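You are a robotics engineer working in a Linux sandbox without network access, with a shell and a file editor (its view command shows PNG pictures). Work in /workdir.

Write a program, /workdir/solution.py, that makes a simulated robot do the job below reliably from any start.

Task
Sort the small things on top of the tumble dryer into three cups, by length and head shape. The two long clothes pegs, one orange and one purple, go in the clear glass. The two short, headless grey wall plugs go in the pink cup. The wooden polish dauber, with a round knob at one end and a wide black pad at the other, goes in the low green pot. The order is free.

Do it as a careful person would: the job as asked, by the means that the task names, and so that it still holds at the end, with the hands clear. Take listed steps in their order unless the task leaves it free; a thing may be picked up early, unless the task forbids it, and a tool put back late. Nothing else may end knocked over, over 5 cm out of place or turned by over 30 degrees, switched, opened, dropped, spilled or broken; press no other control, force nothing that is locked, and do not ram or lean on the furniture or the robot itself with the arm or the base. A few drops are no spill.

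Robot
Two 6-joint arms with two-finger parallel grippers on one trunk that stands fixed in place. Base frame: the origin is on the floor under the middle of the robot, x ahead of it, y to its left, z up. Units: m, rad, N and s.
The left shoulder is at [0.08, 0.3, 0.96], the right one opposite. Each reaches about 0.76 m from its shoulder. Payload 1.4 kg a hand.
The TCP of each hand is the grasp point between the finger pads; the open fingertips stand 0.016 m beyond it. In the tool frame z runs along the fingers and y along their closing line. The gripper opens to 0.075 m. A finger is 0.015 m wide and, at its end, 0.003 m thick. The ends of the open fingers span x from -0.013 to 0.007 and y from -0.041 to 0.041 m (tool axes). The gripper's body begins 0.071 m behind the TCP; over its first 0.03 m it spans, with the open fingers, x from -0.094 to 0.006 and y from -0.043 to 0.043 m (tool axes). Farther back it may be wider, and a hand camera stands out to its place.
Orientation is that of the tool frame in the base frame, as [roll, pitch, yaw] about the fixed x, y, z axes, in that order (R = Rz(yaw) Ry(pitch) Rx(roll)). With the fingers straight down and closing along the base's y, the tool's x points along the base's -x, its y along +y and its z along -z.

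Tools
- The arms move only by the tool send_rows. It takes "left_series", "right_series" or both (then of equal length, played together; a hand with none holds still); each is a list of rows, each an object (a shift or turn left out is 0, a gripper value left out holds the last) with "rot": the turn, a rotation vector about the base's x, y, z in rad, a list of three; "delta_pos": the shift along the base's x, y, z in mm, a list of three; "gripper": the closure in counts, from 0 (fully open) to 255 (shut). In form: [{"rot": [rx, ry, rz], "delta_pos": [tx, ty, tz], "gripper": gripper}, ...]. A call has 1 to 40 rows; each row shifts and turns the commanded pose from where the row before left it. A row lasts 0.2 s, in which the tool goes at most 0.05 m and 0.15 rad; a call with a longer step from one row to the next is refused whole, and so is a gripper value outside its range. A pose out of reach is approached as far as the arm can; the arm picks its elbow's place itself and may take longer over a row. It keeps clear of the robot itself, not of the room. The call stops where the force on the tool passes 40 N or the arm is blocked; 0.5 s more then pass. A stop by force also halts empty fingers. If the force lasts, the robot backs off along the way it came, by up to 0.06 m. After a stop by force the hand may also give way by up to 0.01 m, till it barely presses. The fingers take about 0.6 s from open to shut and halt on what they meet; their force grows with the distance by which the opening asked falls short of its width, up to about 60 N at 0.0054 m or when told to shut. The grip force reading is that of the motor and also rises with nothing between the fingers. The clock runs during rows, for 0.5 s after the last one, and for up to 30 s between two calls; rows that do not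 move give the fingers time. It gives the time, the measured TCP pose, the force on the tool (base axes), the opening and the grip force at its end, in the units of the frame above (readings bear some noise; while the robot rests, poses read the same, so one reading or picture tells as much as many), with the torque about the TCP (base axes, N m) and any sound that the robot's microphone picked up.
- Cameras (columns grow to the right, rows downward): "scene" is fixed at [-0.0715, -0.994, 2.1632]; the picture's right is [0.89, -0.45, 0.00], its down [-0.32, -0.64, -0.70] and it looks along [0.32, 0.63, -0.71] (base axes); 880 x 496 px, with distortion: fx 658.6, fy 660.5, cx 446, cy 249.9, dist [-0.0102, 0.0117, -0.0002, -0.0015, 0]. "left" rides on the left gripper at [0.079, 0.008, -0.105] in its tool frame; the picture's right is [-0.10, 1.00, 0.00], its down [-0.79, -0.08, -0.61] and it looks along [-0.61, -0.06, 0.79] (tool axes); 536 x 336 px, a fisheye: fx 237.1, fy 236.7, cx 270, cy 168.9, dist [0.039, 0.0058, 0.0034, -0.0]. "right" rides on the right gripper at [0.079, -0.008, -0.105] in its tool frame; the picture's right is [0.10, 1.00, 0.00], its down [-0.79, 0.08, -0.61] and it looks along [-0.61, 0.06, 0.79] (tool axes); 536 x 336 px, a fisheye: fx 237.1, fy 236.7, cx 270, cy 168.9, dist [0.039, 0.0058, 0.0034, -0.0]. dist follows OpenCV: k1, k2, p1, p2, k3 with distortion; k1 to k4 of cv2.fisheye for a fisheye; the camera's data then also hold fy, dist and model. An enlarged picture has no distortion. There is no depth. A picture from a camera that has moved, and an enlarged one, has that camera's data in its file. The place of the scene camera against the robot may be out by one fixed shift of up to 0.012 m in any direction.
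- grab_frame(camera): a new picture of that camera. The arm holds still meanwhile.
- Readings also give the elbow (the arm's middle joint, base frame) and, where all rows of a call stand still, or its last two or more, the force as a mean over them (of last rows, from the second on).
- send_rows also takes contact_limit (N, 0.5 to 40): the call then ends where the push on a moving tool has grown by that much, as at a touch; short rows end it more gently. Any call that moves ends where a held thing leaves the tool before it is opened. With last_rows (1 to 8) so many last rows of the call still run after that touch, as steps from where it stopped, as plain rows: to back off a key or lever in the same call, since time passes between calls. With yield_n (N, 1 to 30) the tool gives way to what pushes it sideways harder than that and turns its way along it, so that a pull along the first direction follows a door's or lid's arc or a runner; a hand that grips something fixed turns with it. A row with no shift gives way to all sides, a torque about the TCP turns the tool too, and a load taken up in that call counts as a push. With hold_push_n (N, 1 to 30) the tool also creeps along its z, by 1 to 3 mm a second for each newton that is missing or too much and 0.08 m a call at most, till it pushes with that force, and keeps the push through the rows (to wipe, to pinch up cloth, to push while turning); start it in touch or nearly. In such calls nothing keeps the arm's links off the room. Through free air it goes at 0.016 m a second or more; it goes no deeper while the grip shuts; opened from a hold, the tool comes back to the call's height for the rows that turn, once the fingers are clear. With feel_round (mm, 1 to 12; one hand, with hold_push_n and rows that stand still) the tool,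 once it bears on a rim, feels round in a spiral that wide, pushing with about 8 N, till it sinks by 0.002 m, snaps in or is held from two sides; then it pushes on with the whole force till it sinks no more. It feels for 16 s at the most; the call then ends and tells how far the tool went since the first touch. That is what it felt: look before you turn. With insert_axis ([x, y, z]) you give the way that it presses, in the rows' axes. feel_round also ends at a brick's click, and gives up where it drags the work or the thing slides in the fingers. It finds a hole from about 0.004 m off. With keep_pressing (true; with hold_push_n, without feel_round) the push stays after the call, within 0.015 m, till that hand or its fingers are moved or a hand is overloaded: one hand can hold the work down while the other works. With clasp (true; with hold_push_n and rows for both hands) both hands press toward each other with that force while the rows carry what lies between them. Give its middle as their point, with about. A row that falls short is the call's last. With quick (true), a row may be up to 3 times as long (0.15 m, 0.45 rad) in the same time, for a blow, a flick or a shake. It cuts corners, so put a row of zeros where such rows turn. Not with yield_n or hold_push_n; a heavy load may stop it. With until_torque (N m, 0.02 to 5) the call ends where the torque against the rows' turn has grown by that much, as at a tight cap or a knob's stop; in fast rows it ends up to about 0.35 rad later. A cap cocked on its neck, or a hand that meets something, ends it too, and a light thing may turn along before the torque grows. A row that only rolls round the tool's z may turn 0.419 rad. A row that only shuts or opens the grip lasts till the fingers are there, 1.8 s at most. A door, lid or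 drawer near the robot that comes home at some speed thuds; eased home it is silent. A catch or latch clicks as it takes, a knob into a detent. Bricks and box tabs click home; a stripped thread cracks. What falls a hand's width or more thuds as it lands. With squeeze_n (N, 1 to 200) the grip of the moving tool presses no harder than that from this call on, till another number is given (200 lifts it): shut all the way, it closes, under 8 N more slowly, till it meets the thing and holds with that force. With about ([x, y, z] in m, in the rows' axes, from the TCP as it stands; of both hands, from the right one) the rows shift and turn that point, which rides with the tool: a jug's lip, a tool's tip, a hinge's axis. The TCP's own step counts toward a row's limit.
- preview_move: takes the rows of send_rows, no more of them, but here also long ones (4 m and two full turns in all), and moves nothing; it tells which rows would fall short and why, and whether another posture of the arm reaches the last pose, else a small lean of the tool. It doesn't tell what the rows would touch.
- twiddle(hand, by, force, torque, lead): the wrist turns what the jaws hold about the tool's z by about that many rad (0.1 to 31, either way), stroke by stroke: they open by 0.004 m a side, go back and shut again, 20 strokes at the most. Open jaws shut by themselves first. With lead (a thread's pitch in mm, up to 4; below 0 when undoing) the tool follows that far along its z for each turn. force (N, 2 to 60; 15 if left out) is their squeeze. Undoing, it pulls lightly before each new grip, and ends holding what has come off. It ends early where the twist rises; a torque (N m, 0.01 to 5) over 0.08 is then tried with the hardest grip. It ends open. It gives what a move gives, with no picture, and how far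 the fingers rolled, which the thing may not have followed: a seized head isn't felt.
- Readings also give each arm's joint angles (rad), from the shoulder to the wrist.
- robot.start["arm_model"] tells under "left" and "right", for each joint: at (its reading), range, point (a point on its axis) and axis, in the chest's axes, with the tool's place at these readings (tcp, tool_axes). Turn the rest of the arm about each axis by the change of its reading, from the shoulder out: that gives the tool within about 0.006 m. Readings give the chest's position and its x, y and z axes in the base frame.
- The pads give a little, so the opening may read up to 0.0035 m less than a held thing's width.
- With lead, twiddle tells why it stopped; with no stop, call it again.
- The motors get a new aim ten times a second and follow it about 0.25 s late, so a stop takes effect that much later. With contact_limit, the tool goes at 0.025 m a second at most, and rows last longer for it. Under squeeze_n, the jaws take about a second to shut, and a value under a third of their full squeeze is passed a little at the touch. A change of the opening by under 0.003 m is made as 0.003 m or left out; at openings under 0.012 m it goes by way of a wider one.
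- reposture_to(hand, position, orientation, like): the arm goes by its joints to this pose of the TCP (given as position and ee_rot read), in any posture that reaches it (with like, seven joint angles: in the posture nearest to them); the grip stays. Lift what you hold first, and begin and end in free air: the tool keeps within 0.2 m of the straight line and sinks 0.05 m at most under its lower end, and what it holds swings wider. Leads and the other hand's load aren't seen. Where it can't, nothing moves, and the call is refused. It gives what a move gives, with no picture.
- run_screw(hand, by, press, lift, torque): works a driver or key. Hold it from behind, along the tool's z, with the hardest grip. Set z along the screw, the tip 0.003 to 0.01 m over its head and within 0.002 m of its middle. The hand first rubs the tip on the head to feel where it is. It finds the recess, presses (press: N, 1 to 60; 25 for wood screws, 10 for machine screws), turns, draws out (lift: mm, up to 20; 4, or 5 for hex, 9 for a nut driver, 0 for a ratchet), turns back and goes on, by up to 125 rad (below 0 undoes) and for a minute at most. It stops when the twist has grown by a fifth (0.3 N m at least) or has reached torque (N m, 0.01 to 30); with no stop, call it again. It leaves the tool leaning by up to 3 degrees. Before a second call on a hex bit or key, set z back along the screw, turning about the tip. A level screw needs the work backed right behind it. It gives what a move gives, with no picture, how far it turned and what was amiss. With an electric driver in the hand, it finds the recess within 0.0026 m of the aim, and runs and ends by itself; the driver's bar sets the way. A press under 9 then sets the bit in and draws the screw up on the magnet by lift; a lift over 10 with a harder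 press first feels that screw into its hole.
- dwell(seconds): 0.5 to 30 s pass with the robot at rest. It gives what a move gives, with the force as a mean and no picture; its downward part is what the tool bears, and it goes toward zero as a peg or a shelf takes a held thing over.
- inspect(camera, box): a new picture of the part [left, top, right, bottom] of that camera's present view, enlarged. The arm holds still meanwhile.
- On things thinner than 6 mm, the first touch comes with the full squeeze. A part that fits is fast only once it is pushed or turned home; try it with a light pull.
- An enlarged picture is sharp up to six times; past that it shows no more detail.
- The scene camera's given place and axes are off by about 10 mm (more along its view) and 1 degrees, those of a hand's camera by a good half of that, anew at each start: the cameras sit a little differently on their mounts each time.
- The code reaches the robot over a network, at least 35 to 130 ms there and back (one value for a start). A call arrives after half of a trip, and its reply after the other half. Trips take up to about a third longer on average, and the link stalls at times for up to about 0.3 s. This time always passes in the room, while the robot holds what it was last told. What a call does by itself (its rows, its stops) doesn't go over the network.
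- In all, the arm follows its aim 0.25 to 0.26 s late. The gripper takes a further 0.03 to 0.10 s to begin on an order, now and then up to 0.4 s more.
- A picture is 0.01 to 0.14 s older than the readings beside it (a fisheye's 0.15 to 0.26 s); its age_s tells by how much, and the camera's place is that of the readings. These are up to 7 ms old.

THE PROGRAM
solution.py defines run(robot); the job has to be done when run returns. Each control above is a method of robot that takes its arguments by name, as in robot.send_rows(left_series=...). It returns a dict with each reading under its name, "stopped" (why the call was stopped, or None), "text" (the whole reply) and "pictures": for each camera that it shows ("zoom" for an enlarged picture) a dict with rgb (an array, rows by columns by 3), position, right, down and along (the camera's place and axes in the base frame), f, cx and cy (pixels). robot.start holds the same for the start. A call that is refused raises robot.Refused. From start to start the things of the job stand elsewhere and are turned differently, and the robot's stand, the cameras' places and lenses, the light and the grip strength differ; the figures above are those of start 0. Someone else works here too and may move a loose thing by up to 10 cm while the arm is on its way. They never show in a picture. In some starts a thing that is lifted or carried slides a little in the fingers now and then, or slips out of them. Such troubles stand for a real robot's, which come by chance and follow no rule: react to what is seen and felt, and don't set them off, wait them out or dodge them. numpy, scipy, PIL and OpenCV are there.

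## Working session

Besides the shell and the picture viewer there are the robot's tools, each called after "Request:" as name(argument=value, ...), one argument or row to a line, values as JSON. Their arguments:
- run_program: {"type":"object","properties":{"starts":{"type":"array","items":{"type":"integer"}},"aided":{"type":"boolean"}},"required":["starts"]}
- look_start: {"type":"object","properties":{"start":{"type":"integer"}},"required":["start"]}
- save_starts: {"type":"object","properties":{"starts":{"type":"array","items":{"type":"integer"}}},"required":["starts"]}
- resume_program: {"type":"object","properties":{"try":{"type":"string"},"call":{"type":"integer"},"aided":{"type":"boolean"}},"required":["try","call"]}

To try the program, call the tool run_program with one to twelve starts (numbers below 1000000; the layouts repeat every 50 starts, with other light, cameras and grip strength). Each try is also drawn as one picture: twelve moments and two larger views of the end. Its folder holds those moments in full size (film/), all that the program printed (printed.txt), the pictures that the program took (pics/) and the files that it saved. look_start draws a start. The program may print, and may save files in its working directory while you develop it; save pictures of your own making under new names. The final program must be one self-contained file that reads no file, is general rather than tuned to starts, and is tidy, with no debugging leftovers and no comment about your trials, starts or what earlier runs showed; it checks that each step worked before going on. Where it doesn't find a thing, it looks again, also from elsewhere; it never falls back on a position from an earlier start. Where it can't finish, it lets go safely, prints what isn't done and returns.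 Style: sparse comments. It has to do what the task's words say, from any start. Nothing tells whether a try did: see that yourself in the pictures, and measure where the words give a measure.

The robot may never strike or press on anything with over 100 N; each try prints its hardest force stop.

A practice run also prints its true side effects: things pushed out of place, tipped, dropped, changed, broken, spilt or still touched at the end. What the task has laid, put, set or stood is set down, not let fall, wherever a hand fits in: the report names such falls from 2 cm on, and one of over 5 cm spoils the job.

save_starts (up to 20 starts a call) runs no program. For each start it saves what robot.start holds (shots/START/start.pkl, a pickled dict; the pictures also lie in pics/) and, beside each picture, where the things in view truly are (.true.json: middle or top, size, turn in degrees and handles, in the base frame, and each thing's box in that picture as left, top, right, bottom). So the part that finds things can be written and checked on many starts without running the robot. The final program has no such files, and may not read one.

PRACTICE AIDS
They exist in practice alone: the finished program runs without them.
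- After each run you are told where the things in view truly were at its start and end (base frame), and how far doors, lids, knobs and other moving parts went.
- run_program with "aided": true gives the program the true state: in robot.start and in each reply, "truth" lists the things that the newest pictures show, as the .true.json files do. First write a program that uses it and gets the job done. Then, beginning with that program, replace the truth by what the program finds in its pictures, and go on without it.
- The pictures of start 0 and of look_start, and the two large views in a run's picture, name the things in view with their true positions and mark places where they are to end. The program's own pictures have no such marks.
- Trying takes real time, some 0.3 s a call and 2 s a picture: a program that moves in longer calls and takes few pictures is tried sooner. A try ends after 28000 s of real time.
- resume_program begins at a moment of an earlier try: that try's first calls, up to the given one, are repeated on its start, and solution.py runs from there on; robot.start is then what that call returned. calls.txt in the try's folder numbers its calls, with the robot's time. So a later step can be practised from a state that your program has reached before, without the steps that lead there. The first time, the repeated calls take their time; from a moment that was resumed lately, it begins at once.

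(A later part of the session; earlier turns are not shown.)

Request:
run_program(
  starts=[15,21,54,60,80,81,72,51,63,68],
  aided=true,
)

```text
start 15: the program ran to its end; ended at 300 s after 158 calls; force stops 0; side effects: none; picture: runs/011_start15/film.png
truly, at the start (base frame, m): grey wall plug middle [0.478, 0.142, 0.854], turned -37.0 degrees; dose cup top [0.746, 0.219, 0.854], turned 57.0 degrees; grey wall plug middle [0.566, 0.262, 0.854], turned -63.0 degrees; orange clothes peg middle [0.431, -0.079, 0.855], turned -113.0 degrees; tooth glass top [0.628, -0.24, 0.862], turned 86.0 degrees; purple clothes peg middle [0.448, -0.252, 0.855], turned -53.0 degrees; polish dauber middle [0.582, 0.098, 0.892], turned 144.0 degrees; travel pot top [0.748, 0.004, 0.854], turned 21.0 degrees; purple clothes peg jaw middle [0.439, -0.257, 0.855], turned to -0.0 degrees (shut 0.0, open 20.0); tumble dryer start button middle [0.344, -0.245, 0.76], slid to -0.0 (shut 0.0, open 0.002); tumble dryer water tank middle [0.418, 0.198, 0.768], slid to 0.0 (shut 0.0, open 0.2); tumble dryer power button middle [0.344, -0.14, 0.76], slid to -0.0 (shut 0.0, open 0.002); orange clothes peg jaw middle [0.422, -0.074, 0.855], turned to -0.0 degrees (shut 0.0, open 20.0); tooth glass middle [0.628, -0.24, 0.896], turned 86.0 degrees; tumble dryer program dial middle [0.336, 0.015, 0.776], turned to -0.0 degrees (shut 0.0, open 315.0); pink dosing cup middle [0.746, 0.219, 0.88], turned 57.0 degrees
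truly, at the end (base frame, m): grey wall plug middle [0.758, 0.227, 0.864], turned 98.0 degrees; dose cup top [0.749, 0.219, 0.854], turned 57.0 degrees; grey wall plug middle [0.744, 0.215, 0.858], turned 85.0 degrees; tooth glass top [0.633, -0.24, 0.862], turned 88.0 degrees; purple clothes peg middle [0.633, -0.237, 0.903], turned -171.0 degrees; polish dauber middle [0.757, 0.003, 0.896], turned 139.0 degrees; travel pot top [0.75, 0.004, 0.854], turned 20.0 degrees; tumble dryer start button middle [0.344, -0.245, 0.76], slid to -0.0 (shut 0.0, open 0.002); tumble dryer water tank middle [0.418, 0.198, 0.768], slid to 0.0 (shut 0.0, open 0.2)
truly, parts that move: purple clothes peg jaw turns from 0 (shut) to 20 (open) degrees: -0 at the start, -0 to -0 on the way, -0 at the end; tumble dryer start button slides from 0 (shut) to 2 (open) mm: -0 at the start, -0 to -0 on the way, -0 at the end; tumble dryer water tank slides from 0 (shut) to 200 (open) mm: 0 at the start, 0 to 0 on the way, 0 at the end; tumble dryer power button slides from 0 (shut) to 2 (open) mm: -0 at the start, -0 to -0 on the way, -0 at the end; orange clothes peg jaw turns from 0 (shut) to 20 (open) degrees: -0 at the start, -0 to -0 on the way, -0 at the end; tumble dryer program dial turns from 0 (shut) to 315 (open) degrees: -0 at the start, -0 to -0 on the way, -0 at the end; tumble dryer door turns from 0 (shut) to 130 (open) degrees: 0 at the start, 0 to 0 on the way, 0 at the end; spin dryer lid turns from 0 (shut) to 100 (open) degrees: -0 at the start, -0 to -0 on the way, -0 at the end

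start 21: the program ran to its end; ended at 367 s after 191 calls; force stops 0; side effects: none; picture: runs/011_start21/film.png
truly, at the start (base frame, m): grey wall plug middle [0.375, 0.125, 0.854], turned 75.0 degrees; dose cup top [0.577, 0.187, 0.854], turned -66.0 degrees; grey wall plug middle [0.455, 0.023, 0.854], turned -1.0 degrees; orange clothes peg middle [0.464, -0.171, 0.855], turned -173.0 degrees; tooth glass top [0.579, -0.229, 0.862], turned 105.0 degrees; purple clothes peg middle [0.505, -0.115, 0.855], turned -144.0 degrees; polish dauber middle [0.626, -0.052, 0.892], turned 50.0 degrees; travel pot top [0.703, 0.079, 0.854], turned 76.0 degrees; tumble dryer start button middle [0.344, -0.245, 0.76], slid to -0.0 (shut 0.0, open 0.002); tumble dryer water tank middle [0.418, 0.198, 0.768], slid to 0.0 (shut 0.0, open 0.2); orange clothes peg jaw middle [0.464, -0.161, 0.855], turned to -0.0 degrees (shut 0.0, open 20.0); tooth glass middle [0.579, -0.229, 0.896], turned 105.0 degrees; tumble dryer power button middle [0.344, -0.14, 0.76], slid to -0.0 (shut 0.0, open 0.002); pink dosing cup middle [0.577, 0.187, 0.88], turned -66.0 degrees; purple clothes peg jaw middle [0.501, -0.106, 0.855], turned to -0.0 degrees (shut 0.0, open 20.0); tumble dryer program dial middle [0.336, 0.015, 0.776], turned to -0.0 degrees (shut 0.0, open 315.0)
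truly, at the end (base frame, m): dose cup top [0.578, 0.187, 0.854], turned -66.0 degrees; tooth glass top [0.579, -0.229, 0.862], turned 105.0 degrees; purple clothes peg middle [0.578, -0.236, 0.9], turned -174.0 degrees; polish dauber middle [0.698, 0.086, 0.896], turned 72.0 degrees; travel pot top [0.702, 0.079, 0.854], turned 76.0 degrees; tumble dryer start button middle [0.344, -0.245, 0.76], slid to -0.0 (shut 0.0, open 0.002); purple clothes peg jaw middle [0.578, -0.227, 0.901], turned to -0.0 degrees (shut 0.0, open 20.0); tooth glass middle [0.579, -0.229, 0.896], turned 105.0 degrees; tumble dryer water tank middle [0.418, 0.198, 0.768], slid to 0.0 (shut 0.0, open 0.2)
truly, parts that move: tumble dryer start button slides from 0 (shut) to 2 (open) mm: -0 at the start, -0 to -0 on the way, -0 at the end; tumble dryer water tank slides from 0 (shut) to 200 (open) mm: 0 at the start, 0 to 0 on the way, 0 at the end; orange clothes peg jaw turns from 0 (shut) to 20 (open) degrees: -0 at the start, -0 to -0 on the way, -0 at the end; tumble dryer power button slides from 0 (shut) to 2 (open) mm: -0 at the start, -0 to -0 on the way, -0 at the end; purple clothes peg jaw turns from 0 (shut) to 20 (open) degrees: -0 at the start, -0 to -0 on the way, -0 at the end; tumble dryer program dial turns from 0 (shut) to 315 (open) degrees: -0 at the start, -0 to -0 on the way, -0 at the end
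Looking again: the purple peg is not seen in its place

start 54: the program ran to its end; ended at 371 s after 190 calls; force stops 0; side effects: none; picture: runs/011_start54/film.png
truly, at the start (base frame, m): grey wall plug middle [0.526, 0.127, 0.854], turned -109.0 degrees; dose cup top [0.622, 0.163, 0.854], turned 118.0 degrees; grey wall plug middle [0.521, 0.159, 0.854], turned 92.0 degrees; orange clothes peg middle [0.52, -0.015, 0.855], turned -141.0 degrees; tooth glass top [0.617, -0.077, 0.862], turned 82.0 degrees; purple clothes peg middle [0.466, -0.185, 0.855], turned 83.0 degrees; polish dauber middle [0.701, 0.013, 0.892], turned 83.0 degrees; travel pot top [0.802, 0.177, 0.854], turned -94.0 degrees; purple clothes peg jaw middle [0.475, -0.188, 0.855], turned to -0.0 degrees (shut 0.0, open 20.0); tumble dryer water tank middle [0.468, 0.248, 0.768], slid to 0.0 (shut 0.0, open 0.2); tumble dryer start button middle [0.394, -0.195, 0.76], slid to -0.0 (shut 0.0, open 0.002); tumble dryer power button middle [0.394, -0.09, 0.76], slid to -0.0 (shut 0.0, open 0.002); tumble dryer program dial middle [0.386, 0.065, 0.776], turned to -0.0 degrees (shut 0.0, open 315.0); pink dosing cup middle [0.622, 0.163, 0.88], turned 118.0 degrees; tooth glass middle [0.617, -0.077, 0.896], turned 82.0 degrees; orange clothes peg jaw middle [0.515, -0.006, 0.855], turned to -0.0 degrees (shut 0.0, open 20.0)
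truly, at the end (base frame, m): grey wall plug middle [0.628, 0.162, 0.866], turned 86.0 degrees; orange clothes peg middle [0.62, -0.079, 0.887], turned -153.0 degrees; tooth glass top [0.617, -0.077, 0.862], turned 82.0 degrees; purple clothes peg middle [0.628, -0.087, 0.892], turned -160.0 degrees; polish dauber middle [0.803, 0.179, 0.896], turned 91.0 degrees; travel pot top [0.802, 0.177, 0.854], turned -94.0 degrees; tumble dryer water tank middle [0.468, 0.248, 0.768], slid to 0.0 (shut 0.0, open 0.2); tumble dryer start button middle [0.394, -0.195, 0.76], slid to -0.0 (shut 0.0, open 0.002)
truly, parts that move: purple clothes peg jaw turns from 0 (shut) to 20 (open) degrees: -0 at the start, -0 to -0 on the way, -0 at the end; tumble dryer water tank slides from 0 (shut) to 200 (open) mm: 0 at the start, 0 to 0 on the way, 0 at the end; tumble dryer start button slides from 0 (shut) to 2 (open) mm: -0 at the start, -0 to -0 on the way, -0 at the end; tumble dryer power button slides from 0 (shut) to 2 (open) mm: -0 at the start, -0 to -0 on the way, -0 at the end; tumble dryer program dial turns from 0 (shut) to 315 (open) degrees: -0 at the start, -0 to -0 on the way, -0 at the end; orange clothes peg jaw turns from 0 (shut) to 20 (open) degrees: -0 at the start, -0 to -0 on the way, -0 at the end; detergent cupboard light button slides from 0 (shut) to 2 (open) mm: -0 at the start, -0 to -0 on the way, -0 at the end
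Looking again: the purple peg is not seen in its place

start 60: the program ran to its end; ended at 683 s after 342 calls; force stops 0; side effects: none; picture: runs/011_start60/film.png
truly, at the start (base frame, m): grey wall plug middle [0.541, 0.183, 0.854], turned -168.0 degrees; dose cup top [0.744, 0.254, 0.854], turned 57.0 degrees; grey wall plug middle [0.474, 0.145, 0.854], turned -81.0 degrees; orange clothes peg middle [0.459, 0.017, 0.855], turned -33.0 degrees; tooth glass top [0.659, -0.041, 0.862], turned 42.0 degrees; purple clothes peg middle [0.521, -0.195, 0.855], turned 99.0 degrees; polish dauber middle [0.651, 0.078, 0.892], turned 62.0 degrees; travel pot top [0.768, 0.027, 0.854], turned 33.0 degrees; tumble dryer start button middle [0.394, -0.245, 0.76], slid to -0.0 (shut 0.0, open 0.002); tumble dryer water tank middle [0.468, 0.198, 0.768], slid to 0.0 (shut 0.0, open 0.2); purple clothes peg jaw middle [0.531, -0.195, 0.855], turned to -0.0 degrees (shut 0.0, open 20.0); tumble dryer power button middle [0.394, -0.14, 0.76], slid to -0.0 (shut 0.0, open 0.002); orange clothes peg jaw middle [0.452, 0.01, 0.855], turned to -0.0 degrees (shut 0.0, open 20.0); tumble dryer program dial middle [0.386, 0.015, 0.776], turned to -0.0 degrees (shut 0.0, open 315.0); pink dosing cup middle [0.744, 0.254, 0.88], turned 57.0 degrees; tooth glass middle [0.659, -0.041, 0.896], turned 42.0 degrees
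truly, at the end (base frame, m): dose cup top [0.747, 0.254, 0.854], turned 56.0 degrees; tooth glass top [0.659, -0.041, 0.862], turned 42.0 degrees; purple clothes peg middle [0.662, -0.045, 0.9], turned -152.0 degrees; polish dauber middle [0.477, -0.046, 0.892], turned 45.0 degrees; travel pot top [0.768, 0.027, 0.854], turned 33.0 degrees; tumble dryer start button middle [0.394, -0.245, 0.76], slid to -0.0 (shut 0.0, open 0.002)
truly, parts that move: tumble dryer start button slides from 0 (shut) to 2 (open) mm: -0 at the start, -0 to -0 on the way, -0 at the end; tumble dryer water tank slides from 0 (shut) to 200 (open) mm: 0 at the start, 0 to 0 on the way, 0 at the end; purple clothes peg jaw turns from 0 (shut) to 20 (open) degrees: -0 at the start, -0 to -0 on the way, -0 at the end; tumble dryer power button slides from 0 (shut) to 2 (open) mm: -0 at the start, -0 to -0 on the way, -0 at the end; orange clothes peg jaw turns from 0 (shut) to 20 (open) degrees: -0 at the start, -0 to -0 on the way, -0 at the end; tumble dryer program dial turns from 0 (shut) to 315 (open) degrees: -0 at the start, -0 to -0 on the way, -0 at the end; detergent cupboard light button slides from 0 (shut) to 2 (open) mm: -0 at the start, -0 to -0 on the way, -0 at the end
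Looking again: the green pot is out of reach with this grasp
Looking again: the green pot is out of reach with this grasp
Looking again: the green pot is out of reach with this grasp
Looking again: the green pot is out of reach with this grasp
Looking again: the green pot is out of reach with this grasp
Looking again: the green pot is out of reach with this grasp
Not done: the dauber for the green pot is still on the top

start 80: the program ran to its end; ended at 520 s after 253 calls; force stops 0; side effects: none; picture: runs/011_start80/film.png
truly, at the start (base frame, m): grey wall plug middle [0.507, 0.074, 0.854], turned 63.0 degrees; dose cup top [0.767, 0.117, 0.854], turned 88.0 degrees; grey wall plug middle [0.675, 0.18, 0.854], turned -106.0 degrees; orange clothes peg middle [0.482, -0.056, 0.855], turned 106.0 degrees; tooth glass top [0.711, -0.214, 0.862], turned 172.0 degrees; purple clothes peg middle [0.547, -0.19, 0.855], turned 169.0 degrees; polish dauber middle [0.685, 0.022, 0.892], turned -171.0 degrees; travel pot top [0.768, -0.048, 0.854], turned 107.0 degrees; tumble dryer start button middle [0.394, -0.245, 0.76], slid to -0.0 (shut 0.0, open 0.002); tumble dryer water tank middle [0.468, 0.198, 0.768], slid to 0.0 (shut 0.0, open 0.2); purple clothes peg jaw middle [0.55, -0.181, 0.855], turned to -0.0 degrees (shut 0.0, open 20.0); tumble dryer power button middle [0.394, -0.14, 0.76], slid to -0.0 (shut 0.0, open 0.002); orange clothes peg jaw middle [0.492, -0.055, 0.855], turned to -0.0 degrees (shut 0.0, open 20.0); tumble dryer program dial middle [0.386, 0.015, 0.776], turned to -0.0 degrees (shut 0.0, open 315.0); tooth glass middle [0.711, -0.214, 0.896], turned 172.0 degrees; pink dosing cup middle [0.767, 0.117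, 0.88], turned 88.0 degrees
truly, at the end (base frame, m): grey wall plug middle [0.773, 0.114, 0.858], turned 57.0 degrees; dose cup top [0.767, 0.117, 0.854], turned 88.0 degrees; grey wall plug middle [0.707, 0.129, 0.854], turned -111.0 degrees; orange clothes peg middle [0.725, -0.205, 0.897], turned -148.0 degrees; tooth glass top [0.711, -0.214, 0.862], turned 172.0 degrees; purple clothes peg middle [0.715, -0.226, 0.889], turned -175.0 degrees; polish dauber middle [0.764, -0.048, 0.896], turned -179.0 degrees; travel pot top [0.771, -0.047, 0.854], turned 107.0 degrees; tumble dryer start button middle [0.394, -0.245, 0.76], slid to -0.0 (shut 0.0, open 0.002)
truly, parts that move: tumble dryer start button slides from 0 (shut) to 2 (open) mm: -0 at the start, -0 to -0 on the way, -0 at the end; tumble dryer water tank slides from 0 (shut) to 200 (open) mm: 0 at the start, 0 to 0 on the way, 0 at the end; purple clothes peg jaw turns from 0 (shut) to 20 (open) degrees: -0 at the start, -0 to -0 on the way, -0 at the end; tumble dryer power button slides from 0 (shut) to 2 (open) mm: -0 at the start, -0 to -0 on the way, -0 at the end; orange clothes peg jaw turns from 0 (shut) to 20 (open) degrees: -0 at the start, -0 to -0 on the way, -0 at the end; tumble dryer program dial turns from 0 (shut) to 315 (open) degrees: -0 at the start, -0 to -0 on the way, -0 at the end
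Looking again: the plug is not seen in its place
Looking again: no grasp reaches the plug
Looking again: no grasp reaches the plug
Looking again: no grasp reaches the plug
Looking again: no grasp reaches the plug
Looking again: no grasp reaches the plug
Not done: the plug for the pink cup is still on the top

start 81: the program ran to its end; ended at 362 s after 191 calls; force stops 0; side effects: none; picture: runs/011_start81/film.png
truly, at the start (base frame, m): grey wall plug middle [0.567, 0.157, 0.854], turned -51.0 degrees; dose cup top [0.633, 0.252, 0.854], turned -77.0 degrees; grey wall plug middle [0.442, 0.182, 0.854], turned 65.0 degrees; orange clothes peg middle [0.472, -0.077, 0.855], turned 31.0 degrees; tooth glass top [0.638, -0.155, 0.862], turned -116.0 degrees; purple clothes peg middle [0.511, -0.198, 0.855], turned -4.0 degrees; polish dauber middle [0.704, 0.127, 0.892], turned -160.0 degrees; travel pot top [0.776, 0.158, 0.854], turned 176.0 degrees; tumble dryer water tank middle [0.468, 0.248, 0.768], slid to 0.0 (shut 0.0, open 0.2); purple clothes peg jaw middle [0.509, -0.208, 0.855], turned to -0.0 degrees (shut 0.0, open 20.0); tumble dryer start button middle [0.394, -0.195, 0.76], slid to -0.0 (shut 0.0, open 0.002); orange clothes peg jaw middle [0.476, -0.086, 0.855], turned to -0.0 degrees (shut 0.0, open 20.0); pink dosing cup middle [0.633, 0.252, 0.88], turned -77.0 degrees; tumble dryer power button middle [0.394, -0.09, 0.76], slid to -0.0 (shut 0.0, open 0.002); tumble dryer program dial middle [0.386, 0.065, 0.776], turned to -0.0 degrees (shut 0.0, open 315.0); tooth glass middle [0.638, -0.155, 0.896], turned -116.0 degrees
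truly, at the end (base frame, m): dose cup top [0.634, 0.252, 0.854], turned -77.0 degrees; orange clothes peg middle [0.63, -0.164, 0.891], turned -29.0 degrees; tooth glass top [0.638, -0.155, 0.862], turned -116.0 degrees; purple clothes peg middle [0.641, -0.141, 0.89], turned -23.0 degrees; polish dauber middle [0.78, 0.157, 0.896], turned -152.0 degrees; travel pot top [0.776, 0.158, 0.854], turned 176.0 degrees; tumble dryer start button middle [0.394, -0.195, 0.76], slid to -0.0 (shut 0.0, open 0.002)
truly, parts that move: tumble dryer water tank slides from 0 (shut) to 200 (open) mm: 0 at the start, 0 to 0 on the way, 0 at the end; purple clothes peg jaw turns from 0 (shut) to 20 (open) degrees: -0 at the start, -0 to 20 on the way, -0 at the end; tumble dryer start button slides from 0 (shut) to 2 (open) mm: -0 at the start, -0 to -0 on the way, -0 at the end; orange clothes peg jaw turns from 0 (shut) to 20 (open) degrees: -0 at the start, -0 to 20 on the way, -0 at the end; tumble dryer power button slides from 0 (shut) to 2 (open) mm: -0 at the start, -0 to -0 on the way, -0 at the end; tumble dryer program dial turns from 0 (shut) to 315 (open) degrees: -0 at the start, -0 to -0 on the way, -0 at the end; detergent cupboard light button slides from 0 (shut) to 2 (open) mm: -0 at the start, -0 to -0 on the way, -0 at the end; spin dryer lid turns from 0 (shut) to 100 (open) degrees: -0 at the start, -0 to -0 on the way, -0 at the end
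Looking again: stopped in row 6 (right hand): the held thing left the tool; the commanded pose is now the measured one

start 72: the program ran to its end; ended at 282 s after 155 calls; force stops 0; side effects: none; picture: runs/011_start72/film.png
truly, at the start (base frame, m): grey wall plug middle [0.548, -0.042, 0.854], turned -128.0 degrees; dose cup top [0.675, 0.102, 0.854], turned -128.0 degrees; grey wall plug middle [0.512, 0.022, 0.854], turned -141.0 degrees; orange clothes peg middle [0.525, -0.107, 0.855], turned 151.0 degrees; tooth glass top [0.672, -0.282, 0.862], turned 0.0 degrees; purple clothes peg middle [0.402, -0.152, 0.855], turned -58.0 degrees; polish dauber middle [0.63, -0.118, 0.892], turned -120.0 degrees; travel pot top [0.749, -0.107, 0.854], turned -32.0 degrees; tumble dryer start button middle [0.344, -0.295, 0.76], slid to -0.0 (shut 0.0, open 0.002); purple clothes peg jaw middle [0.393, -0.156, 0.855], turned to -0.0 degrees (shut 0.0, open 20.0); tumble dryer power button middle [0.344, -0.19, 0.76], slid to -0.0 (shut 0.0, open 0.002); tumble dryer water tank middle [0.418, 0.148, 0.768], slid to 0.0 (shut 0.0, open 0.2); orange clothes peg jaw middle [0.531, -0.1, 0.855], turned to -0.0 degrees (shut 0.0, open 20.0); tooth glass middle [0.672, -0.282, 0.896], turned 0.0 degrees; tumble dryer program dial middle [0.336, -0.035, 0.776], turned to -0.0 degrees (shut 0.0, open 315.0); pink dosing cup middle [0.675, 0.102, 0.88], turned -128.0 degrees
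truly, at the end (base frame, m): grey wall plug middle [0.678, 0.098, 0.863], turned -123.0 degrees; dose cup top [0.674, 0.103, 0.854], turned -128.0 degrees; tooth glass top [0.672, -0.282, 0.862], turned 0.0 degrees; polish dauber middle [0.755, -0.109, 0.896], turned -126.0 degrees; travel pot top [0.75, -0.107, 0.854], turned -32.0 degrees; tumble dryer start button middle [0.344, -0.295, 0.76], slid to -0.0 (shut 0.0, open 0.002)
truly, parts that move: tumble dryer start button slides from 0 (shut) to 2 (open) mm: -0 at the start, -0 to -0 on the way, -0 at the end; purple clothes peg jaw turns from 0 (shut) to 20 (open) degrees: -0 at the start, -0 to -0 on the way, -0 at the end; tumble dryer power button slides from 0 (shut) to 2 (open) mm: -0 at the start, -0 to -0 on the way, -0 at the end; tumble dryer water tank slides from 0 (shut) to 200 (open) mm: 0 at the start, 0 to 0 on the way, 0 at the end; orange clothes peg jaw turns from 0 (shut) to 20 (open) degrees: -0 at the start, -0 to 20 on the way, -0 at the end; tumble dryer program dial turns from 0 (shut) to 315 (open) degrees: -0 at the start, -0 to -0 on the way, -0 at the end; spin dryer lid turns from 0 (shut) to 100 (open) degrees: -0 at the start, -0 to -0 on the way, -0 at the end

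start 51: the program ran to its end; ended at 368 s after 189 calls; force stops 0; side effects: none; picture: runs/011_start51/film.png
truly, at the start (base frame, m): grey wall plug middle [0.522, 0.197, 0.854], turned 7.0 degrees; grey wall plug middle [0.317, 0.153, 0.854], turned 177.0 degrees; orange clothes peg middle [0.53, -0.169, 0.855], turned 63.0 degrees; tooth glass top [0.661, -0.023, 0.862], turned 175.0 degrees; purple clothes peg middle [0.466, -0.194, 0.855], turned 62.0 degrees; polish dauber middle [0.528, 0.006, 0.892], turned 141.0 degrees; travel pot top [0.561, 0.085, 0.854], turned 166.0 degrees; purple clothes peg jaw middle [0.473, -0.2, 0.855], turned to -0.0 degrees (shut 0.0, open 20.0); tumble dryer water tank middle [0.368, 0.198, 0.768], slid to 0.0 (shut 0.0, open 0.2); tumble dryer start button middle [0.294, -0.245, 0.76], slid to -0.0 (shut 0.0, open 0.002); orange clothes peg jaw middle [0.537, -0.175, 0.855], turned to -0.0 degrees (shut 0.0, open 20.0); pink dosing cup middle [0.594, 0.193, 0.88], turned -32.0 degrees; tumble dryer power button middle [0.294, -0.14, 0.76], slid to -0.0 (shut 0.0, open 0.002); green travel pot middle [0.561, 0.085, 0.868], turned 166.0 degrees; tumble dryer program dial middle [0.286, 0.015, 0.776], turned to -0.0 degrees (shut 0.0, open 315.0); salt block middle [0.724, -0.19, 0.88], turned -88.0 degrees
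truly, at the end (base frame, m): grey wall plug middle [0.604, 0.189, 0.858], turned -109.0 degrees; grey wall plug middle [0.591, 0.192, 0.866], turned -104.0 degrees; tooth glass top [0.663, -0.022, 0.862], turned 174.0 degrees; purple clothes peg middle [0.666, -0.026, 0.9], turned -153.0 degrees; polish dauber middle [0.561, 0.084, 0.896], turned 152.0 degrees; travel pot top [0.561, 0.085, 0.854], turned 166.0 degrees; tumble dryer start button middle [0.294, -0.245, 0.76], slid to -0.0 (shut 0.0, open 0.002); tumble dryer water tank middle [0.368, 0.198, 0.768], slid to 0.0 (shut 0.0, open 0.2)
truly, parts that move: purple clothes peg jaw turns from 0 (shut) to 20 (open) degrees: -0 at the start, -0 to -0 on the way, -0 at the end; tumble dryer water tank slides from 0 (shut) to 200 (open) mm: 0 at the start, 0 to 0 on the way, 0 at the end; tumble dryer start button slides from 0 (shut) to 2 (open) mm: -0 at the start, -0 to -0 on the way, -0 at the end; orange clothes peg jaw turns from 0 (shut) to 20 (open) degrees: -0 at the start, -0 to -0 on the way, -0 at the end; tumble dryer power button slides from 0 (shut) to 2 (open) mm: -0 at the start, -0 to -0 on the way, -0 at the end; tumble dryer program dial turns from 0 (shut) to 315 (open) degrees: -0 at the start, -0 to -0 on the way, -0 at the end
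Looking again: the fingers missed the plug

start 63: the program ran to its end; ended at 373 s after 186 calls; force stops 0; side effects: none; picture: runs/011_start63/film.png
truly, at the start (base frame, m): grey wall plug middle [0.579, 0.197, 0.854], turned 121.0 degrees; dose cup top [0.56, 0.31, 0.854], turned 7.0 degrees; grey wall plug middle [0.429, 0.332, 0.854], turned -23.0 degrees; orange clothes peg middle [0.448, -0.06, 0.855], turned 111.0 degrees; tooth glass top [0.598, -0.06, 0.862], turned 1.0 degrees; purple clothes peg middle [0.432, 0.051, 0.855], turned -87.0 degrees; polish dauber middle [0.582, 0.075, 0.892], turned -179.0 degrees; travel pot top [0.737, 0.167, 0.854], turned -145.0 degrees; tumble dryer water tank middle [0.468, 0.248, 0.768], slid to 0.0 (shut 0.0, open 0.2); pink dosing cup middle [0.56, 0.31, 0.88], turned 7.0 degrees; tumble dryer start button middle [0.394, -0.195, 0.76], slid to -0.0 (shut 0.0, open 0.002); tumble dryer power button middle [0.394, -0.09, 0.76], slid to -0.0 (shut 0.0, open 0.002); purple clothes peg jaw middle [0.422, 0.052, 0.855], turned to -0.0 degrees (shut 0.0, open 20.0); orange clothes peg jaw middle [0.458, -0.058, 0.855], turned to -0.0 degrees (shut 0.0, open 20.0); tumble dryer program dial middle [0.386, 0.065, 0.776], turned to -0.0 degrees (shut 0.0, open 315.0); tooth glass middle [0.598, -0.06, 0.896], turned 1.0 degrees
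truly, at the end (base frame, m): dose cup top [0.56, 0.31, 0.854], turned 7.0 degrees; orange clothes peg middle [0.614, -0.055, 0.897], turned -156.0 degrees; purple clothes peg middle [0.608, -0.067, 0.89], turned -161.0 degrees; polish dauber middle [0.733, 0.165, 0.896], turned -171.0 degrees; travel pot top [0.74, 0.166, 0.854], turned -145.0 degrees; pink dosing cup middle [0.56, 0.31, 0.88], turned 7.0 degrees; tumble dryer water tank middle [0.468, 0.248, 0.768], slid to 0.0 (shut 0.0, open 0.2); tumble dryer start button middle [0.394, -0.195, 0.76], slid to -0.0 (shut 0.0, open 0.002)
truly, parts that move: tumble dryer water tank slides from 0 (shut) to 200 (open) mm: 0 at the start, 0 to 0 on the way, 0 at the end; tumble dryer start button slides from 0 (shut) to 2 (open) mm: -0 at the start, -0 to -0 on the way, -0 at the end; tumble dryer power button slides from 0 (shut) to 2 (open) mm: -0 at the start, -0 to -0 on the way, -0 at the end; purple clothes peg jaw turns from 0 (shut) to 20 (open) degrees: -0 at the start, -0 to -0 on the way, -0 at the end; orange clothes peg jaw turns from 0 (shut) to 20 (open) degrees: -0 at the start, -0 to -0 on the way, -0 at the end; tumble dryer program dial turns from 0 (shut) to 315 (open) degrees: -0 at the start, -0 to -0 on the way, -0 at the end
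Looking again: the purple peg is not seen in its place

start 68: the program ran to its end; ended at 285 s after 153 calls; force stops 0; side effects: none; picture: runs/011_start68/film.png
truly, at the start (base frame, m): grey wall plug middle [0.503, 0.09, 0.854], turned 11.0 degrees; dose cup top [0.677, 0.264, 0.854], turned -21.0 degrees; grey wall plug middle [0.388, 0.149, 0.854], turned -12.0 degrees; orange clothes peg middle [0.491, -0.067, 0.855], turned 56.0 degrees; tooth glass top [0.595, -0.175, 0.862], turned 45.0 degrees; purple clothes peg middle [0.38, -0.225, 0.855], turned 28.0 degrees; polish dauber middle [0.609, -0.044, 0.892], turned -41.0 degrees; travel pot top [0.724, -0.086, 0.854], turned -120.0 degrees; purple clothes peg jaw middle [0.383, -0.234, 0.855], turned to -0.0 degrees (shut 0.0, open 20.0); tumble dryer start button middle [0.344, -0.245, 0.76], slid to -0.0 (shut 0.0, open 0.002); tumble dryer water tank middle [0.418, 0.198, 0.768], slid to 0.0 (shut 0.0, open 0.2); tumble dryer power button middle [0.344, -0.14, 0.76], slid to -0.0 (shut 0.0, open 0.002); tooth glass middle [0.595, -0.175, 0.896], turned 45.0 degrees; orange clothes peg jaw middle [0.498, -0.074, 0.855], turned to -0.0 degrees (shut 0.0, open 20.0); pink dosing cup middle [0.677, 0.264, 0.88], turned -21.0 degrees; tumble dryer program dial middle [0.336, 0.015, 0.776], turned to -0.0 degrees (shut 0.0, open 315.0)
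truly, at the end (base frame, m): grey wall plug middle [0.677, 0.255, 0.858], turned 44.0 degrees; tooth glass top [0.595, -0.175, 0.862], turned 45.0 degrees; purple clothes peg middle [0.594, -0.173, 0.899], turned 22.0 degrees; polish dauber middle [0.728, -0.079, 0.896], turned -51.0 degrees; travel pot top [0.724, -0.085, 0.854], turned -120.0 degrees; tumble dryer start button middle [0.344, -0.245, 0.76], slid to -0.0 (shut 0.0, open 0.002); tumble dryer water tank middle [0.418, 0.198, 0.768], slid to 0.0 (shut 0.0, open 0.2)
truly, parts that move: purple clothes peg jaw turns from 0 (shut) to 20 (open) degrees: -0 at the start, -0 to 20 on the way, -0 at the end; tumble dryer start button slides from 0 (shut) to 2 (open) mm: -0 at the start, -0 to -0 on the way, -0 at the end; tumble dryer water tank slides from 0 (shut) to 200 (open) mm: 0 at the start, 0 to 0 on the way, 0 at the end; tumble dryer power button slides from 0 (shut) to 2 (open) mm: -0 at the start, -0 to -0 on the way, -0 at the end; orange clothes peg jaw turns from 0 (shut) to 20 (open) degrees: -0 at the start, -0 to -0 on the way, -0 at the end; tumble dryer program dial turns from 0 (shut) to 315 (open) degrees: -0 at the start, -0 to -0 on the way, -0 at the end; detergent cupboard light button slides from 0 (shut) to 2 (open) mm: -0 at the start, -0 to -0 on the way, -0 at the end
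```

```bash
cd /workdir/runs; for r in 60 80; do echo "=== $r"; grep -v '^   line\|^   grip' 011_start$r/log.txt | cut -c1-260 | head -48; done
```

```text
=== 60
STOCK @26 powder box [870  35   5] | jug [852 244  -5] | pink cup [740 255   0] | green pot [766  29   0] | glass [658 -41   0] | salt [ 787 -151    0] | dauber [651  79   0] | orange peg [456  14 146] | purple peg [ 526 -194  280] | plug [539 184  98] | plug 
CAL [699.  11.] [-0.3  0.3 -0.  -1.1  1.3 -0.7 -0.9  1.   2.3] [-0.1  0.2 -0.  -1.2  0.2  0.   0.9 -1.   1.7]
STOCK @26 powder box [873  34   5] | jug [855 244  -5] | pink cup [742 256   0] | green pot [768  28   0] | glass [659 -41   0] | salt [ 789 -150    0] | dauber [651  79   0] | orange peg [456  13 146] | purple peg [ 526 -194  280] | plug [540 184 104] | plug 
PLAN @26 dauber left tilt 55 0 cost 2.0 None
   see @30 dauber score 0.70 share 0.49 shift [1.8 0. ] elbow 0.96
   see @32 dauber score 0.57 share 0.99 shift [1.8 0. ] elbow 1.10
TROUBLE the green pot is out of reach with this grasp
STOCK @65 powder box [872  34   5] | jug [854 243  -3] | pink cup [741 254   0] | green pot [767  28   0] | glass [659 -41   0] | salt [ 788 -151    0] | dauber [476 -89   0] | orange peg [456  12 146] | purple peg [ 526 -195  280] | plug [540 184 104] | plug 
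PLAN @65 orange peg right tilt -0 0.022 cost 0.9 rel 3.0 tilt 62 z 89 foot 30
   see @68 orange peg score 0.71 share 0.99 shift [0. 0.] elbow 0.78
   see @70 orange peg score 0.69 share 0.99 shift [-1.7  1.7] elbow 0.97
   see @78 glass score 0.56 share 0.59 shift [ 0.  -3.5] elbow 0.80
   see @80 glass score 0.52 share 0.81 shift [ 0.  -3.5] elbow 0.87
PLAN @85 purple peg right tilt -0 0.022 cost 0.7 rel 2.5 tilt 62 z 89 foot 30
   see @88 purple peg score 0.65 share 0.99 shift [0. 0.] elbow 0.77
   see @90 purple peg score 0.63 share 0.99 shift [0. 0.] elbow 0.82
   see @97 glass score 0.53 share 0.58 shift [-1.8 -1.8] elbow 0.79
   see @99 glass score 0.51 share 0.80 shift [-1.8 -1.8] elbow 0.89
PLAN @104 plug left tilt 26 -0.006 cost 0.6 rel 3.8 tilt 62 z 62 foot 37
   see @108 plug score 0.58 share 0.98 shift [3.5 3.5] elbow 0.81
   see @110 plug score 0.56 share 0.98 shift [3.5 3.5] elbow 0.92
   see @117 pink cup score 0.00 share 0.00 shift [0. 0.] elbow 0.77
   see @119 pink cup score 0.72 share 0.71 shift [1.8 3.5] elbow 0.87
PLAN @126 plug left tilt 17 0.006 cost 0.3 rel 3.2 tilt 62 z 62 foot 35
   see @130 plug score 0.56 share 0.98 shift [0. 0.] elbow 0.99
   see @132 plug score 0.59 share 0.98 shift [0. 0.] elbow 1.35
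   see @139 pink cup score 0.00 share 0.00 shift [0. 0.] elbow 0.78
   see @141 pink cup score 0.73 share 0.69 shift [1.8 3.5] elbow 0.80
PLAN @146 dauber right tilt 21 0 cost 1.4 None
   see @151 dauber score 0.74 share 0.99 shift [-1.7  0. ] elbow 0.97
   see @153 dauber score 0.73 share 0.99 shift [-1.7  0. ] elbow 1.16
TROUBLE the green pot is out of reach with this grasp
   inside orange peg 0.68
   inside purple peg 0.83
STOCK @188 powder box [871  34   5] | jug [853 244   0] | pink cup [743 255   0] | green pot [766  29   0] | glass [657 -41   0] | salt [ 788 -150    2] | dauber [481 -49   0] | orange peg None* | purple peg None* | plug None* | plug None*
PLAN @188 dauber right tilt 21 0 cost 1.5 None
   see @191 dauber score 0.71 share 0.99 shift [-1.7 -1.8] elbow 0.78
   see @193 dauber score 0.72 share 0.99 shift [ 0.  -1.8] elbow 0.96
TROUBLE the green pot is out of reach with this grasp
   inside orange peg 0.70
   inside purple peg 0.83
STOCK @226 powder box [871  35   5] | jug [852 244  -2] | pink cup [743 254   0] | green pot [766  29   0] | glass [658 -41   0] | salt [ 788 -150    2] | dauber [478 -47   0] | orange peg None* | purple peg None* | plug None* | plug None*
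PLAN @226 dauber right tilt 21 0 cost 1.4 None
   see @229 dauber score 0.71 share 0.99 shift [ 0.  -1.8] elbow 0.75
   see @231 dauber score 0.72 share 0.99 shift [ 0.  -1.8] elbow 0.95
TROUBLE the green pot is out of reach with this grasp
   inside orange peg 0.69
   inside purple peg 0.83
=== 80
STOCK @26 powder box [928 -11   5] | jug [906 200 -10] | pink cup [766 118   0] | green pot [763 -52   0] | glass [ 706 -216    0] | salt [ 841 -194    0] | dauber [685  22   0] | orange peg [486 -55 287] | purple peg [ 544 -187  348] | plug [506  73 156] | pl
CAL [698.  10.] [-0.1  0.2  0.  -1.  -0.5 -0.3  1.3  1.   3.5] [ 0.7  0.4 -0.  -0.7 -2.5 -0.2 -1.3 -1.   2.4]
STOCK @26 powder box [930 -11   5] | jug [908 200  -7] | pink cup [768 118   0] | green pot [767 -50   0] | glass [ 710 -217    0] | salt [ 844 -194    0] | dauber [686  22   0] | orange peg [486 -55 287] | purple peg [ 546 -187  348] | plug [506  74 156] | pl
PLAN @26 dauber right tilt 62 0 cost 7.8 rel 7.8 tilt 76 z 78 foot 4
   see @29 dauber score 0.00 share 0.00 shift [0. 0.] elbow 0.61
   see @31 dauber score 0.73 share 0.78 shift [3.5 1.8] elbow 0.60
   see @41 green pot score 0.00 share 0.00 shift [0. 0.] elbow 0.70
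   see @43 green pot score 0.00 share 0.23 shift [0. 0.] elbow 0.71
PLAN @49 orange peg right tilt -9 0.022 cost 0.6 rel 3.1 tilt 62 z 89 foot 27
   see @53 orange peg score 0.71 share 0.99 shift [0. 0.] elbow 0.83
   see @55 orange peg score 0.70 share 0.99 shift [0.  1.8] elbow 0.92
   see @63 glass score 0.59 share 0.38 shift [-1.8  1.8] elbow 0.79
   see @65 glass score 0.62 share 0.35 shift [-1.8  0. ] elbow 0.85
PLAN @72 purple peg right tilt 17 0.022 cost 1.1 rel 3.2 tilt 65 z 91 foot 39
   see @75 purple peg score 0.66 share 0.48 shift [0.  3.5] elbow 0.78
   see @77 purple peg score 0.67 share 0.99 shift [3.5 3.5] elbow 0.81
   see @84 glass score 0.57 share 0.47 shift [-3.5  1.8] elbow 0.95
   see @86 glass score 0.52 share 0.64 shift [-1.8  3.5] elbow 1.03
PLAN @91 plug left tilt 43 -0.006 cost 1.0 rel 13.2 tilt 69 z 66 foot 44
   see @96 plug score 0.41 share 0.37 shift [-1.8 -1.8] elbow 1.52
   see @98 plug score 0.40 share 0.98 shift [1.8 0. ] elbow 1.76
   see @105 pink cup score 0.00 share 0.00 shift [0. 0.] elbow 0.55
   see @107 pink cup score 0.71 share 0.67 shift [ 0.  -1.8] elbow 0.55
PLAN @112 plug left tilt 43 -0.006 cost 1.3 None
   see @116 plug score 0.07 share 0.06 shift [1.8 1.8] elbow 0.80
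   see @118 plug score 0.04 share 0.98 shift [-1.8 -1.8] elbow 0.85
TROUBLE the plug is not seen in its place
   inside dauber 0.83
   inside orange peg 0.88
   inside purple peg 0.87
STOCK @142 powder box [924 -10   5] | jug [906 198   7] | pink cup [764 116   0] | green pot [767 -48   0] | glass [ 706 -213    0] | salt [ 839 -192    0] | dauber None* | orange peg None* | purple peg None* | plug None* | plug [704 128 156]
TROUBLE no grasp reaches the plug
   inside dauber 0.83
   inside orange peg 0.88
   inside purple peg 0.86
STOCK @164 powder box [924 -10   5] | jug [907 199   7] | pink cup [764 116   0] | green pot [766 -49   0] | glass [ 706 -214    0] | salt [ 839 -192    0] | dauber None* | orange peg None* | purple peg None* | plug None* | plug [703 128 156]
TROUBLE no grasp reaches the plug
   inside dauber 0.83
   inside orange peg 0.88
   inside purple peg 0.86
STOCK @186 powder box [924 -18   5] | jug [907 199   7] | pink cup [764 116   0] | green pot [766 -49   0] | glass [ 706 -214    0] | salt [ 839 -192    0] | dauber None* | orange peg None* | purple peg None* | plug None* | plug [703 129 156]
TROUBLE no grasp reaches the plug
   inside dauber 0.83
   inside orange peg 0.88
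   inside purple peg 0.85
STOCK @208 powder box [924 -18   5] | jug [910 199   7] | pink cup [764 116   0] | green pot [766 -49   0] | glass [ 706 -213    0] | salt [ 838 -192    0] | dauber None* | orange peg None* | purple peg None* | plug None* | plug [703 128 156]
TROUBLE no grasp reaches the plug
   inside dauber 0.83
```

```bash
cd /workdir/runs; grep -h ' see ' 011_*/log.txt | awk '{n=$3; if($4!="score") n=$3"_"$4; for(i=1;i<=NF;i++){if($i=="score")s=$(i+1); if($i=="share")h=$(i+1)}; print n,s,h}' | sort -k1,1 -k2,2n | awk '{a[$1]=a[$1]" "$2"/"$3} END{for(k in a) print k,a[k]}' | cut -c1-420; for r in 81 51; do echo "=== $r"; grep -B14 -A3 TROUBLE 011_start$r/log.txt | cut -c1-230; done
```

```text
pink_cup  0.00/0.00 0.00/0.00 0.00/0.00 0.00/0.00 0.00/0.00 0.61/0.69 0.63/0.63 0.64/0.46 0.66/0.49 0.68/0.90 0.69/0.44 0.70/0.56 0.71/0.67 0.71/0.80 0.72/0.50 0.72/0.67 0.72/0.71 0.72/0.74 0.72/0.91 0.72/0.92 0.73/0.69 0.73/0.72 0.73/0.78 0.73/0.82 0.73/0.83 0.73/0.99 0.74/0.65 0.74/0.72 0.74/0.75 0.74/0.99 0.75/0.78 0.76/0.91 0.76/0.92 0.77/0.92 0.77/0.92 0.79/0.93 0.79/0.93 0.79/0.93
purple_peg  0.00/0.99 0.00/0.99 0.44/0.99 0.61/0.99 0.62/0.99 0.63/0.68 0.63/0.99 0.64/0.77 0.64/0.99 0.64/0.99 0.64/0.99 0.64/0.99 0.65/0.99 0.66/0.48 0.66/0.99 0.66/0.99 0.66/0.99 0.67/0.99 0.67/0.99 0.67/0.99 0.67/0.99 0.67/0.99 0.67/0.99 0.68/0.99 0.68/0.99 0.71/0.71
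green_pot  0.00/0.00 0.00/0.00 0.00/0.00 0.00/0.00 0.00/0.00 0.00/0.00 0.00/0.00 0.00/0.00 0.00/0.23 0.54/0.42 0.55/0.41 0.66/0.44 0.71/0.26 0.72/0.29 0.72/0.29 0.72/0.33 0.73/0.48 0.75/0.75
dauber  0.00/0.00 0.35/0.40 0.48/0.88 0.57/0.99 0.58/0.99 0.60/0.22 0.62/0.99 0.63/0.88 0.65/0.99 0.66/0.51 0.68/0.99 0.70/0.49 0.70/0.63 0.71/0.99 0.71/0.99 0.71/0.99 0.72/0.99 0.72/0.99 0.72/0.99 0.72/0.99 0.72/0.99 0.73/0.70 0.73/0.78 0.73/0.99 0.73/0.99 0.73/0.99 0.73/0.99 0.74/0.49 0.74/0.61 0.74/0.99
glass  0.00/0.00 0.26/0.00 0.38/0.50 0.39/0.48 0.44/0.99 0.45/0.82 0.48/0.82 0.51/0.80 0.52/0.64 0.52/0.81 0.53/0.58 0.55/0.99 0.56/0.41 0.56/0.59 0.57/0.47 0.58/0.59 0.59/0.38 0.59/0.99 0.60/0.75 0.62/0.35 0.63/0.82 0.65/0.46 0.65/0.58 0.66/0.81 0.66/0.82 0.67/0.58 0.68/0.38 0.68/0.80 0.69/0.83 0.70/0.43 0.70/0.65 0.70/0.71 0.71/0.49 0.71/0.56 0.72/0.38 0.72/0.49 0.72/0.62 0.72/0.70 0.75/0.43 0.76/0.88
plug  0.04/0.98 0.07/0.06 0.36/0.30 0.40/0.98 0.41/0.37 0.42/0.97 0.43/0.98 0.45/0.98 0.48/0.97 0.48/0.98 0.49/0.98 0.49/0.98 0.50/0.98 0.50/0.98 0.50/0.98 0.52/0.98 0.53/0.97 0.53/0.98 0.53/0.98 0.53/0.98 0.53/0.98 0.54/0.97 0.54/0.98 0.55/0.97 0.55/0.98 0.56/0.97 0.56/0.98 0.56/0.98 0.56/0.98 0.56/0.98 0.57/0.98 0.58/0.97 0.58/0.97 0.58/0.98 0.58/0.98 0.59/0.98 0.59/0.98 0.59/0.98 0.61/0.78 0.63/0.98 0.64/0.98 0.64
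orange_peg  0.48/0.99 0.56/0.79 0.57/0.99 0.65/0.32 0.66/0.99 0.68/0.99 0.69/0.99 0.70/0.83 0.70/0.99 0.70/0.99 0.70/0.99 0.70/0.99 0.70/0.99 0.70/0.99 0.70/0.99 0.70/0.99 0.71/0.99 0.71/0.99 0.71/0.99 0.71/0.99 0.72/0.99 0.74/0.99
=== 81
   see @43 green pot score 0.72 share 0.29 shift [-1.8  1.8] elbow 0.83
   line @44 [755.5 162.1 973.9] err [ 0.4 -0.2 -0.7] [-0.1 -0.1 -0. ] F [-0.2, 0.0, 0.6] w 0.0246
   line @45 [755.5 162.1 940.9] err [-0.3  0.4  1.8] [ 0.1 -0.   0.1] F [1.4, -0.3, 1.4] w 0.0246
   line @46 [755.5 162.1 928.9] err [-0.3 -0.1  0.2] [0. 0. 0.] F [7.6, -1.3, 1.7] w 0.0246
   grip @47 0.05 0.0496 0.1
   line @48 [754.9 162.  972. ] err [ 0.6  0.6 -1.2] [ 0.1 -0.  -0. ] F [-9.7, 2.3, -3.4] w 0.0496
PLAN @48 orange peg right tilt 17 -0.014 cost 1.3 rel 4.0 tilt 65 z 93 foot 46
   grip @52 0.044 0.0436 0.1
   see @53 orange peg score 0.70 share 0.83 shift [-1.7  0. ] elbow 0.78
   see @55 orange peg score 0.68 share 0.99 shift [0.  1.8] elbow 1.18
   line @56 [483.9 -74.7 883.2] err [0.9 0.4 1. ] [ 0.2 -0.2 -0.1] F [1.0, 0.0, 1.2] w 0.0436
   line @57 [483.9 -74.7 863.2] err [0.3 0.5 6.4] [ 0.2 -0.4  0. ] F [-0.8, -0.9, 4.1] w 0.0436
   grip @58 0 0.0108 24.1
   line @59 [483.9 -74.7 897.2] err [-1.1 -1.  -4.3] [-0.4  0.4  0.1] F [-0.1, 0.1, -1.9] w 0.0108
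TROUBLE stopped in row 6 (right hand): the held thing left the tool; the commanded pose is now the measured one
   inside dauber 0.83
STOCK @83 powder box [874  83   5] | jug [852 294   0] | pink cup [632 253   0] | green pot [773 159   0] | glass [ 639 -155    0] | salt [787 -97   0] | dauber None* | orange peg [528 174 178] | purple peg [ 511 -203  178] | plug
PLAN @83 purple peg right tilt 26 -0.014 cost 1.5 rel 4.6 tilt 72 z 94 foot 50
=== 51
   line @103 [597.6 192.1 958. ] err [-0.6  0.4 -0.6] [ 0.  -0.1 -0. ] F [-2.8, 1.6, -2.6] w 0.0071
   line @104 [597.6 192.1 905. ] err [-1.  -0.8 -0.5] [-0.   0.1  0. ] F [1.0, 0.0, 0.8] w 0.0071
   line @105 [597.6 192.1 893. ] err [ 0.6 -0.1  2.8] [-0.1 -0.2  0.1] F [-0.1, 0.3, 1.5] w 0.0071
   grip @106 0.018 0.0181 0.0
   line @107 [597.6 192.5 959.6] err [ 2.5 -0.6  5.6] [-0.3 -1.1 -0. ] F [-5.4, 0.9, -1.5] w 0.0181
PLAN @107 plug left tilt -17 -0.006 cost 0.3 rel 1.1 tilt 31 z 43 foot 11
   grip @110 0.034 0.0342 0.1
   see @111 plug score 0.54 share 0.97 shift [0.  1.8] elbow 1.51
   see @113 plug score 0.53 share 0.98 shift [-7.   3.5] elbow 1.76
   line @114 [309.  147.  883.4] err [ 0.6  0.8 -0.7] [0.1 0.1 0.1] F [0.6, -0.8, 1.7] w 0.0342
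   line @115 [309.  147.  863.4] err [0.5 0.5 8.6] [ 0.3 -0.5 -0.1] F [-0.7, 0.8, 6.4] w 0.034
   grip @116 0 0.0235 16.4
   grip @117 0.034 0.0344 0.1
   line @118 [305.5 148.5 902.2] err [ 2.5 -2.  -1.7] [-0.6 -0.5 -0.2] F [1.9, -2.2, -1.6] w 0.0344
TROUBLE the fingers missed the plug
   inside dauber 0.88
   inside orange peg 0.67
   inside purple peg 0.82
```

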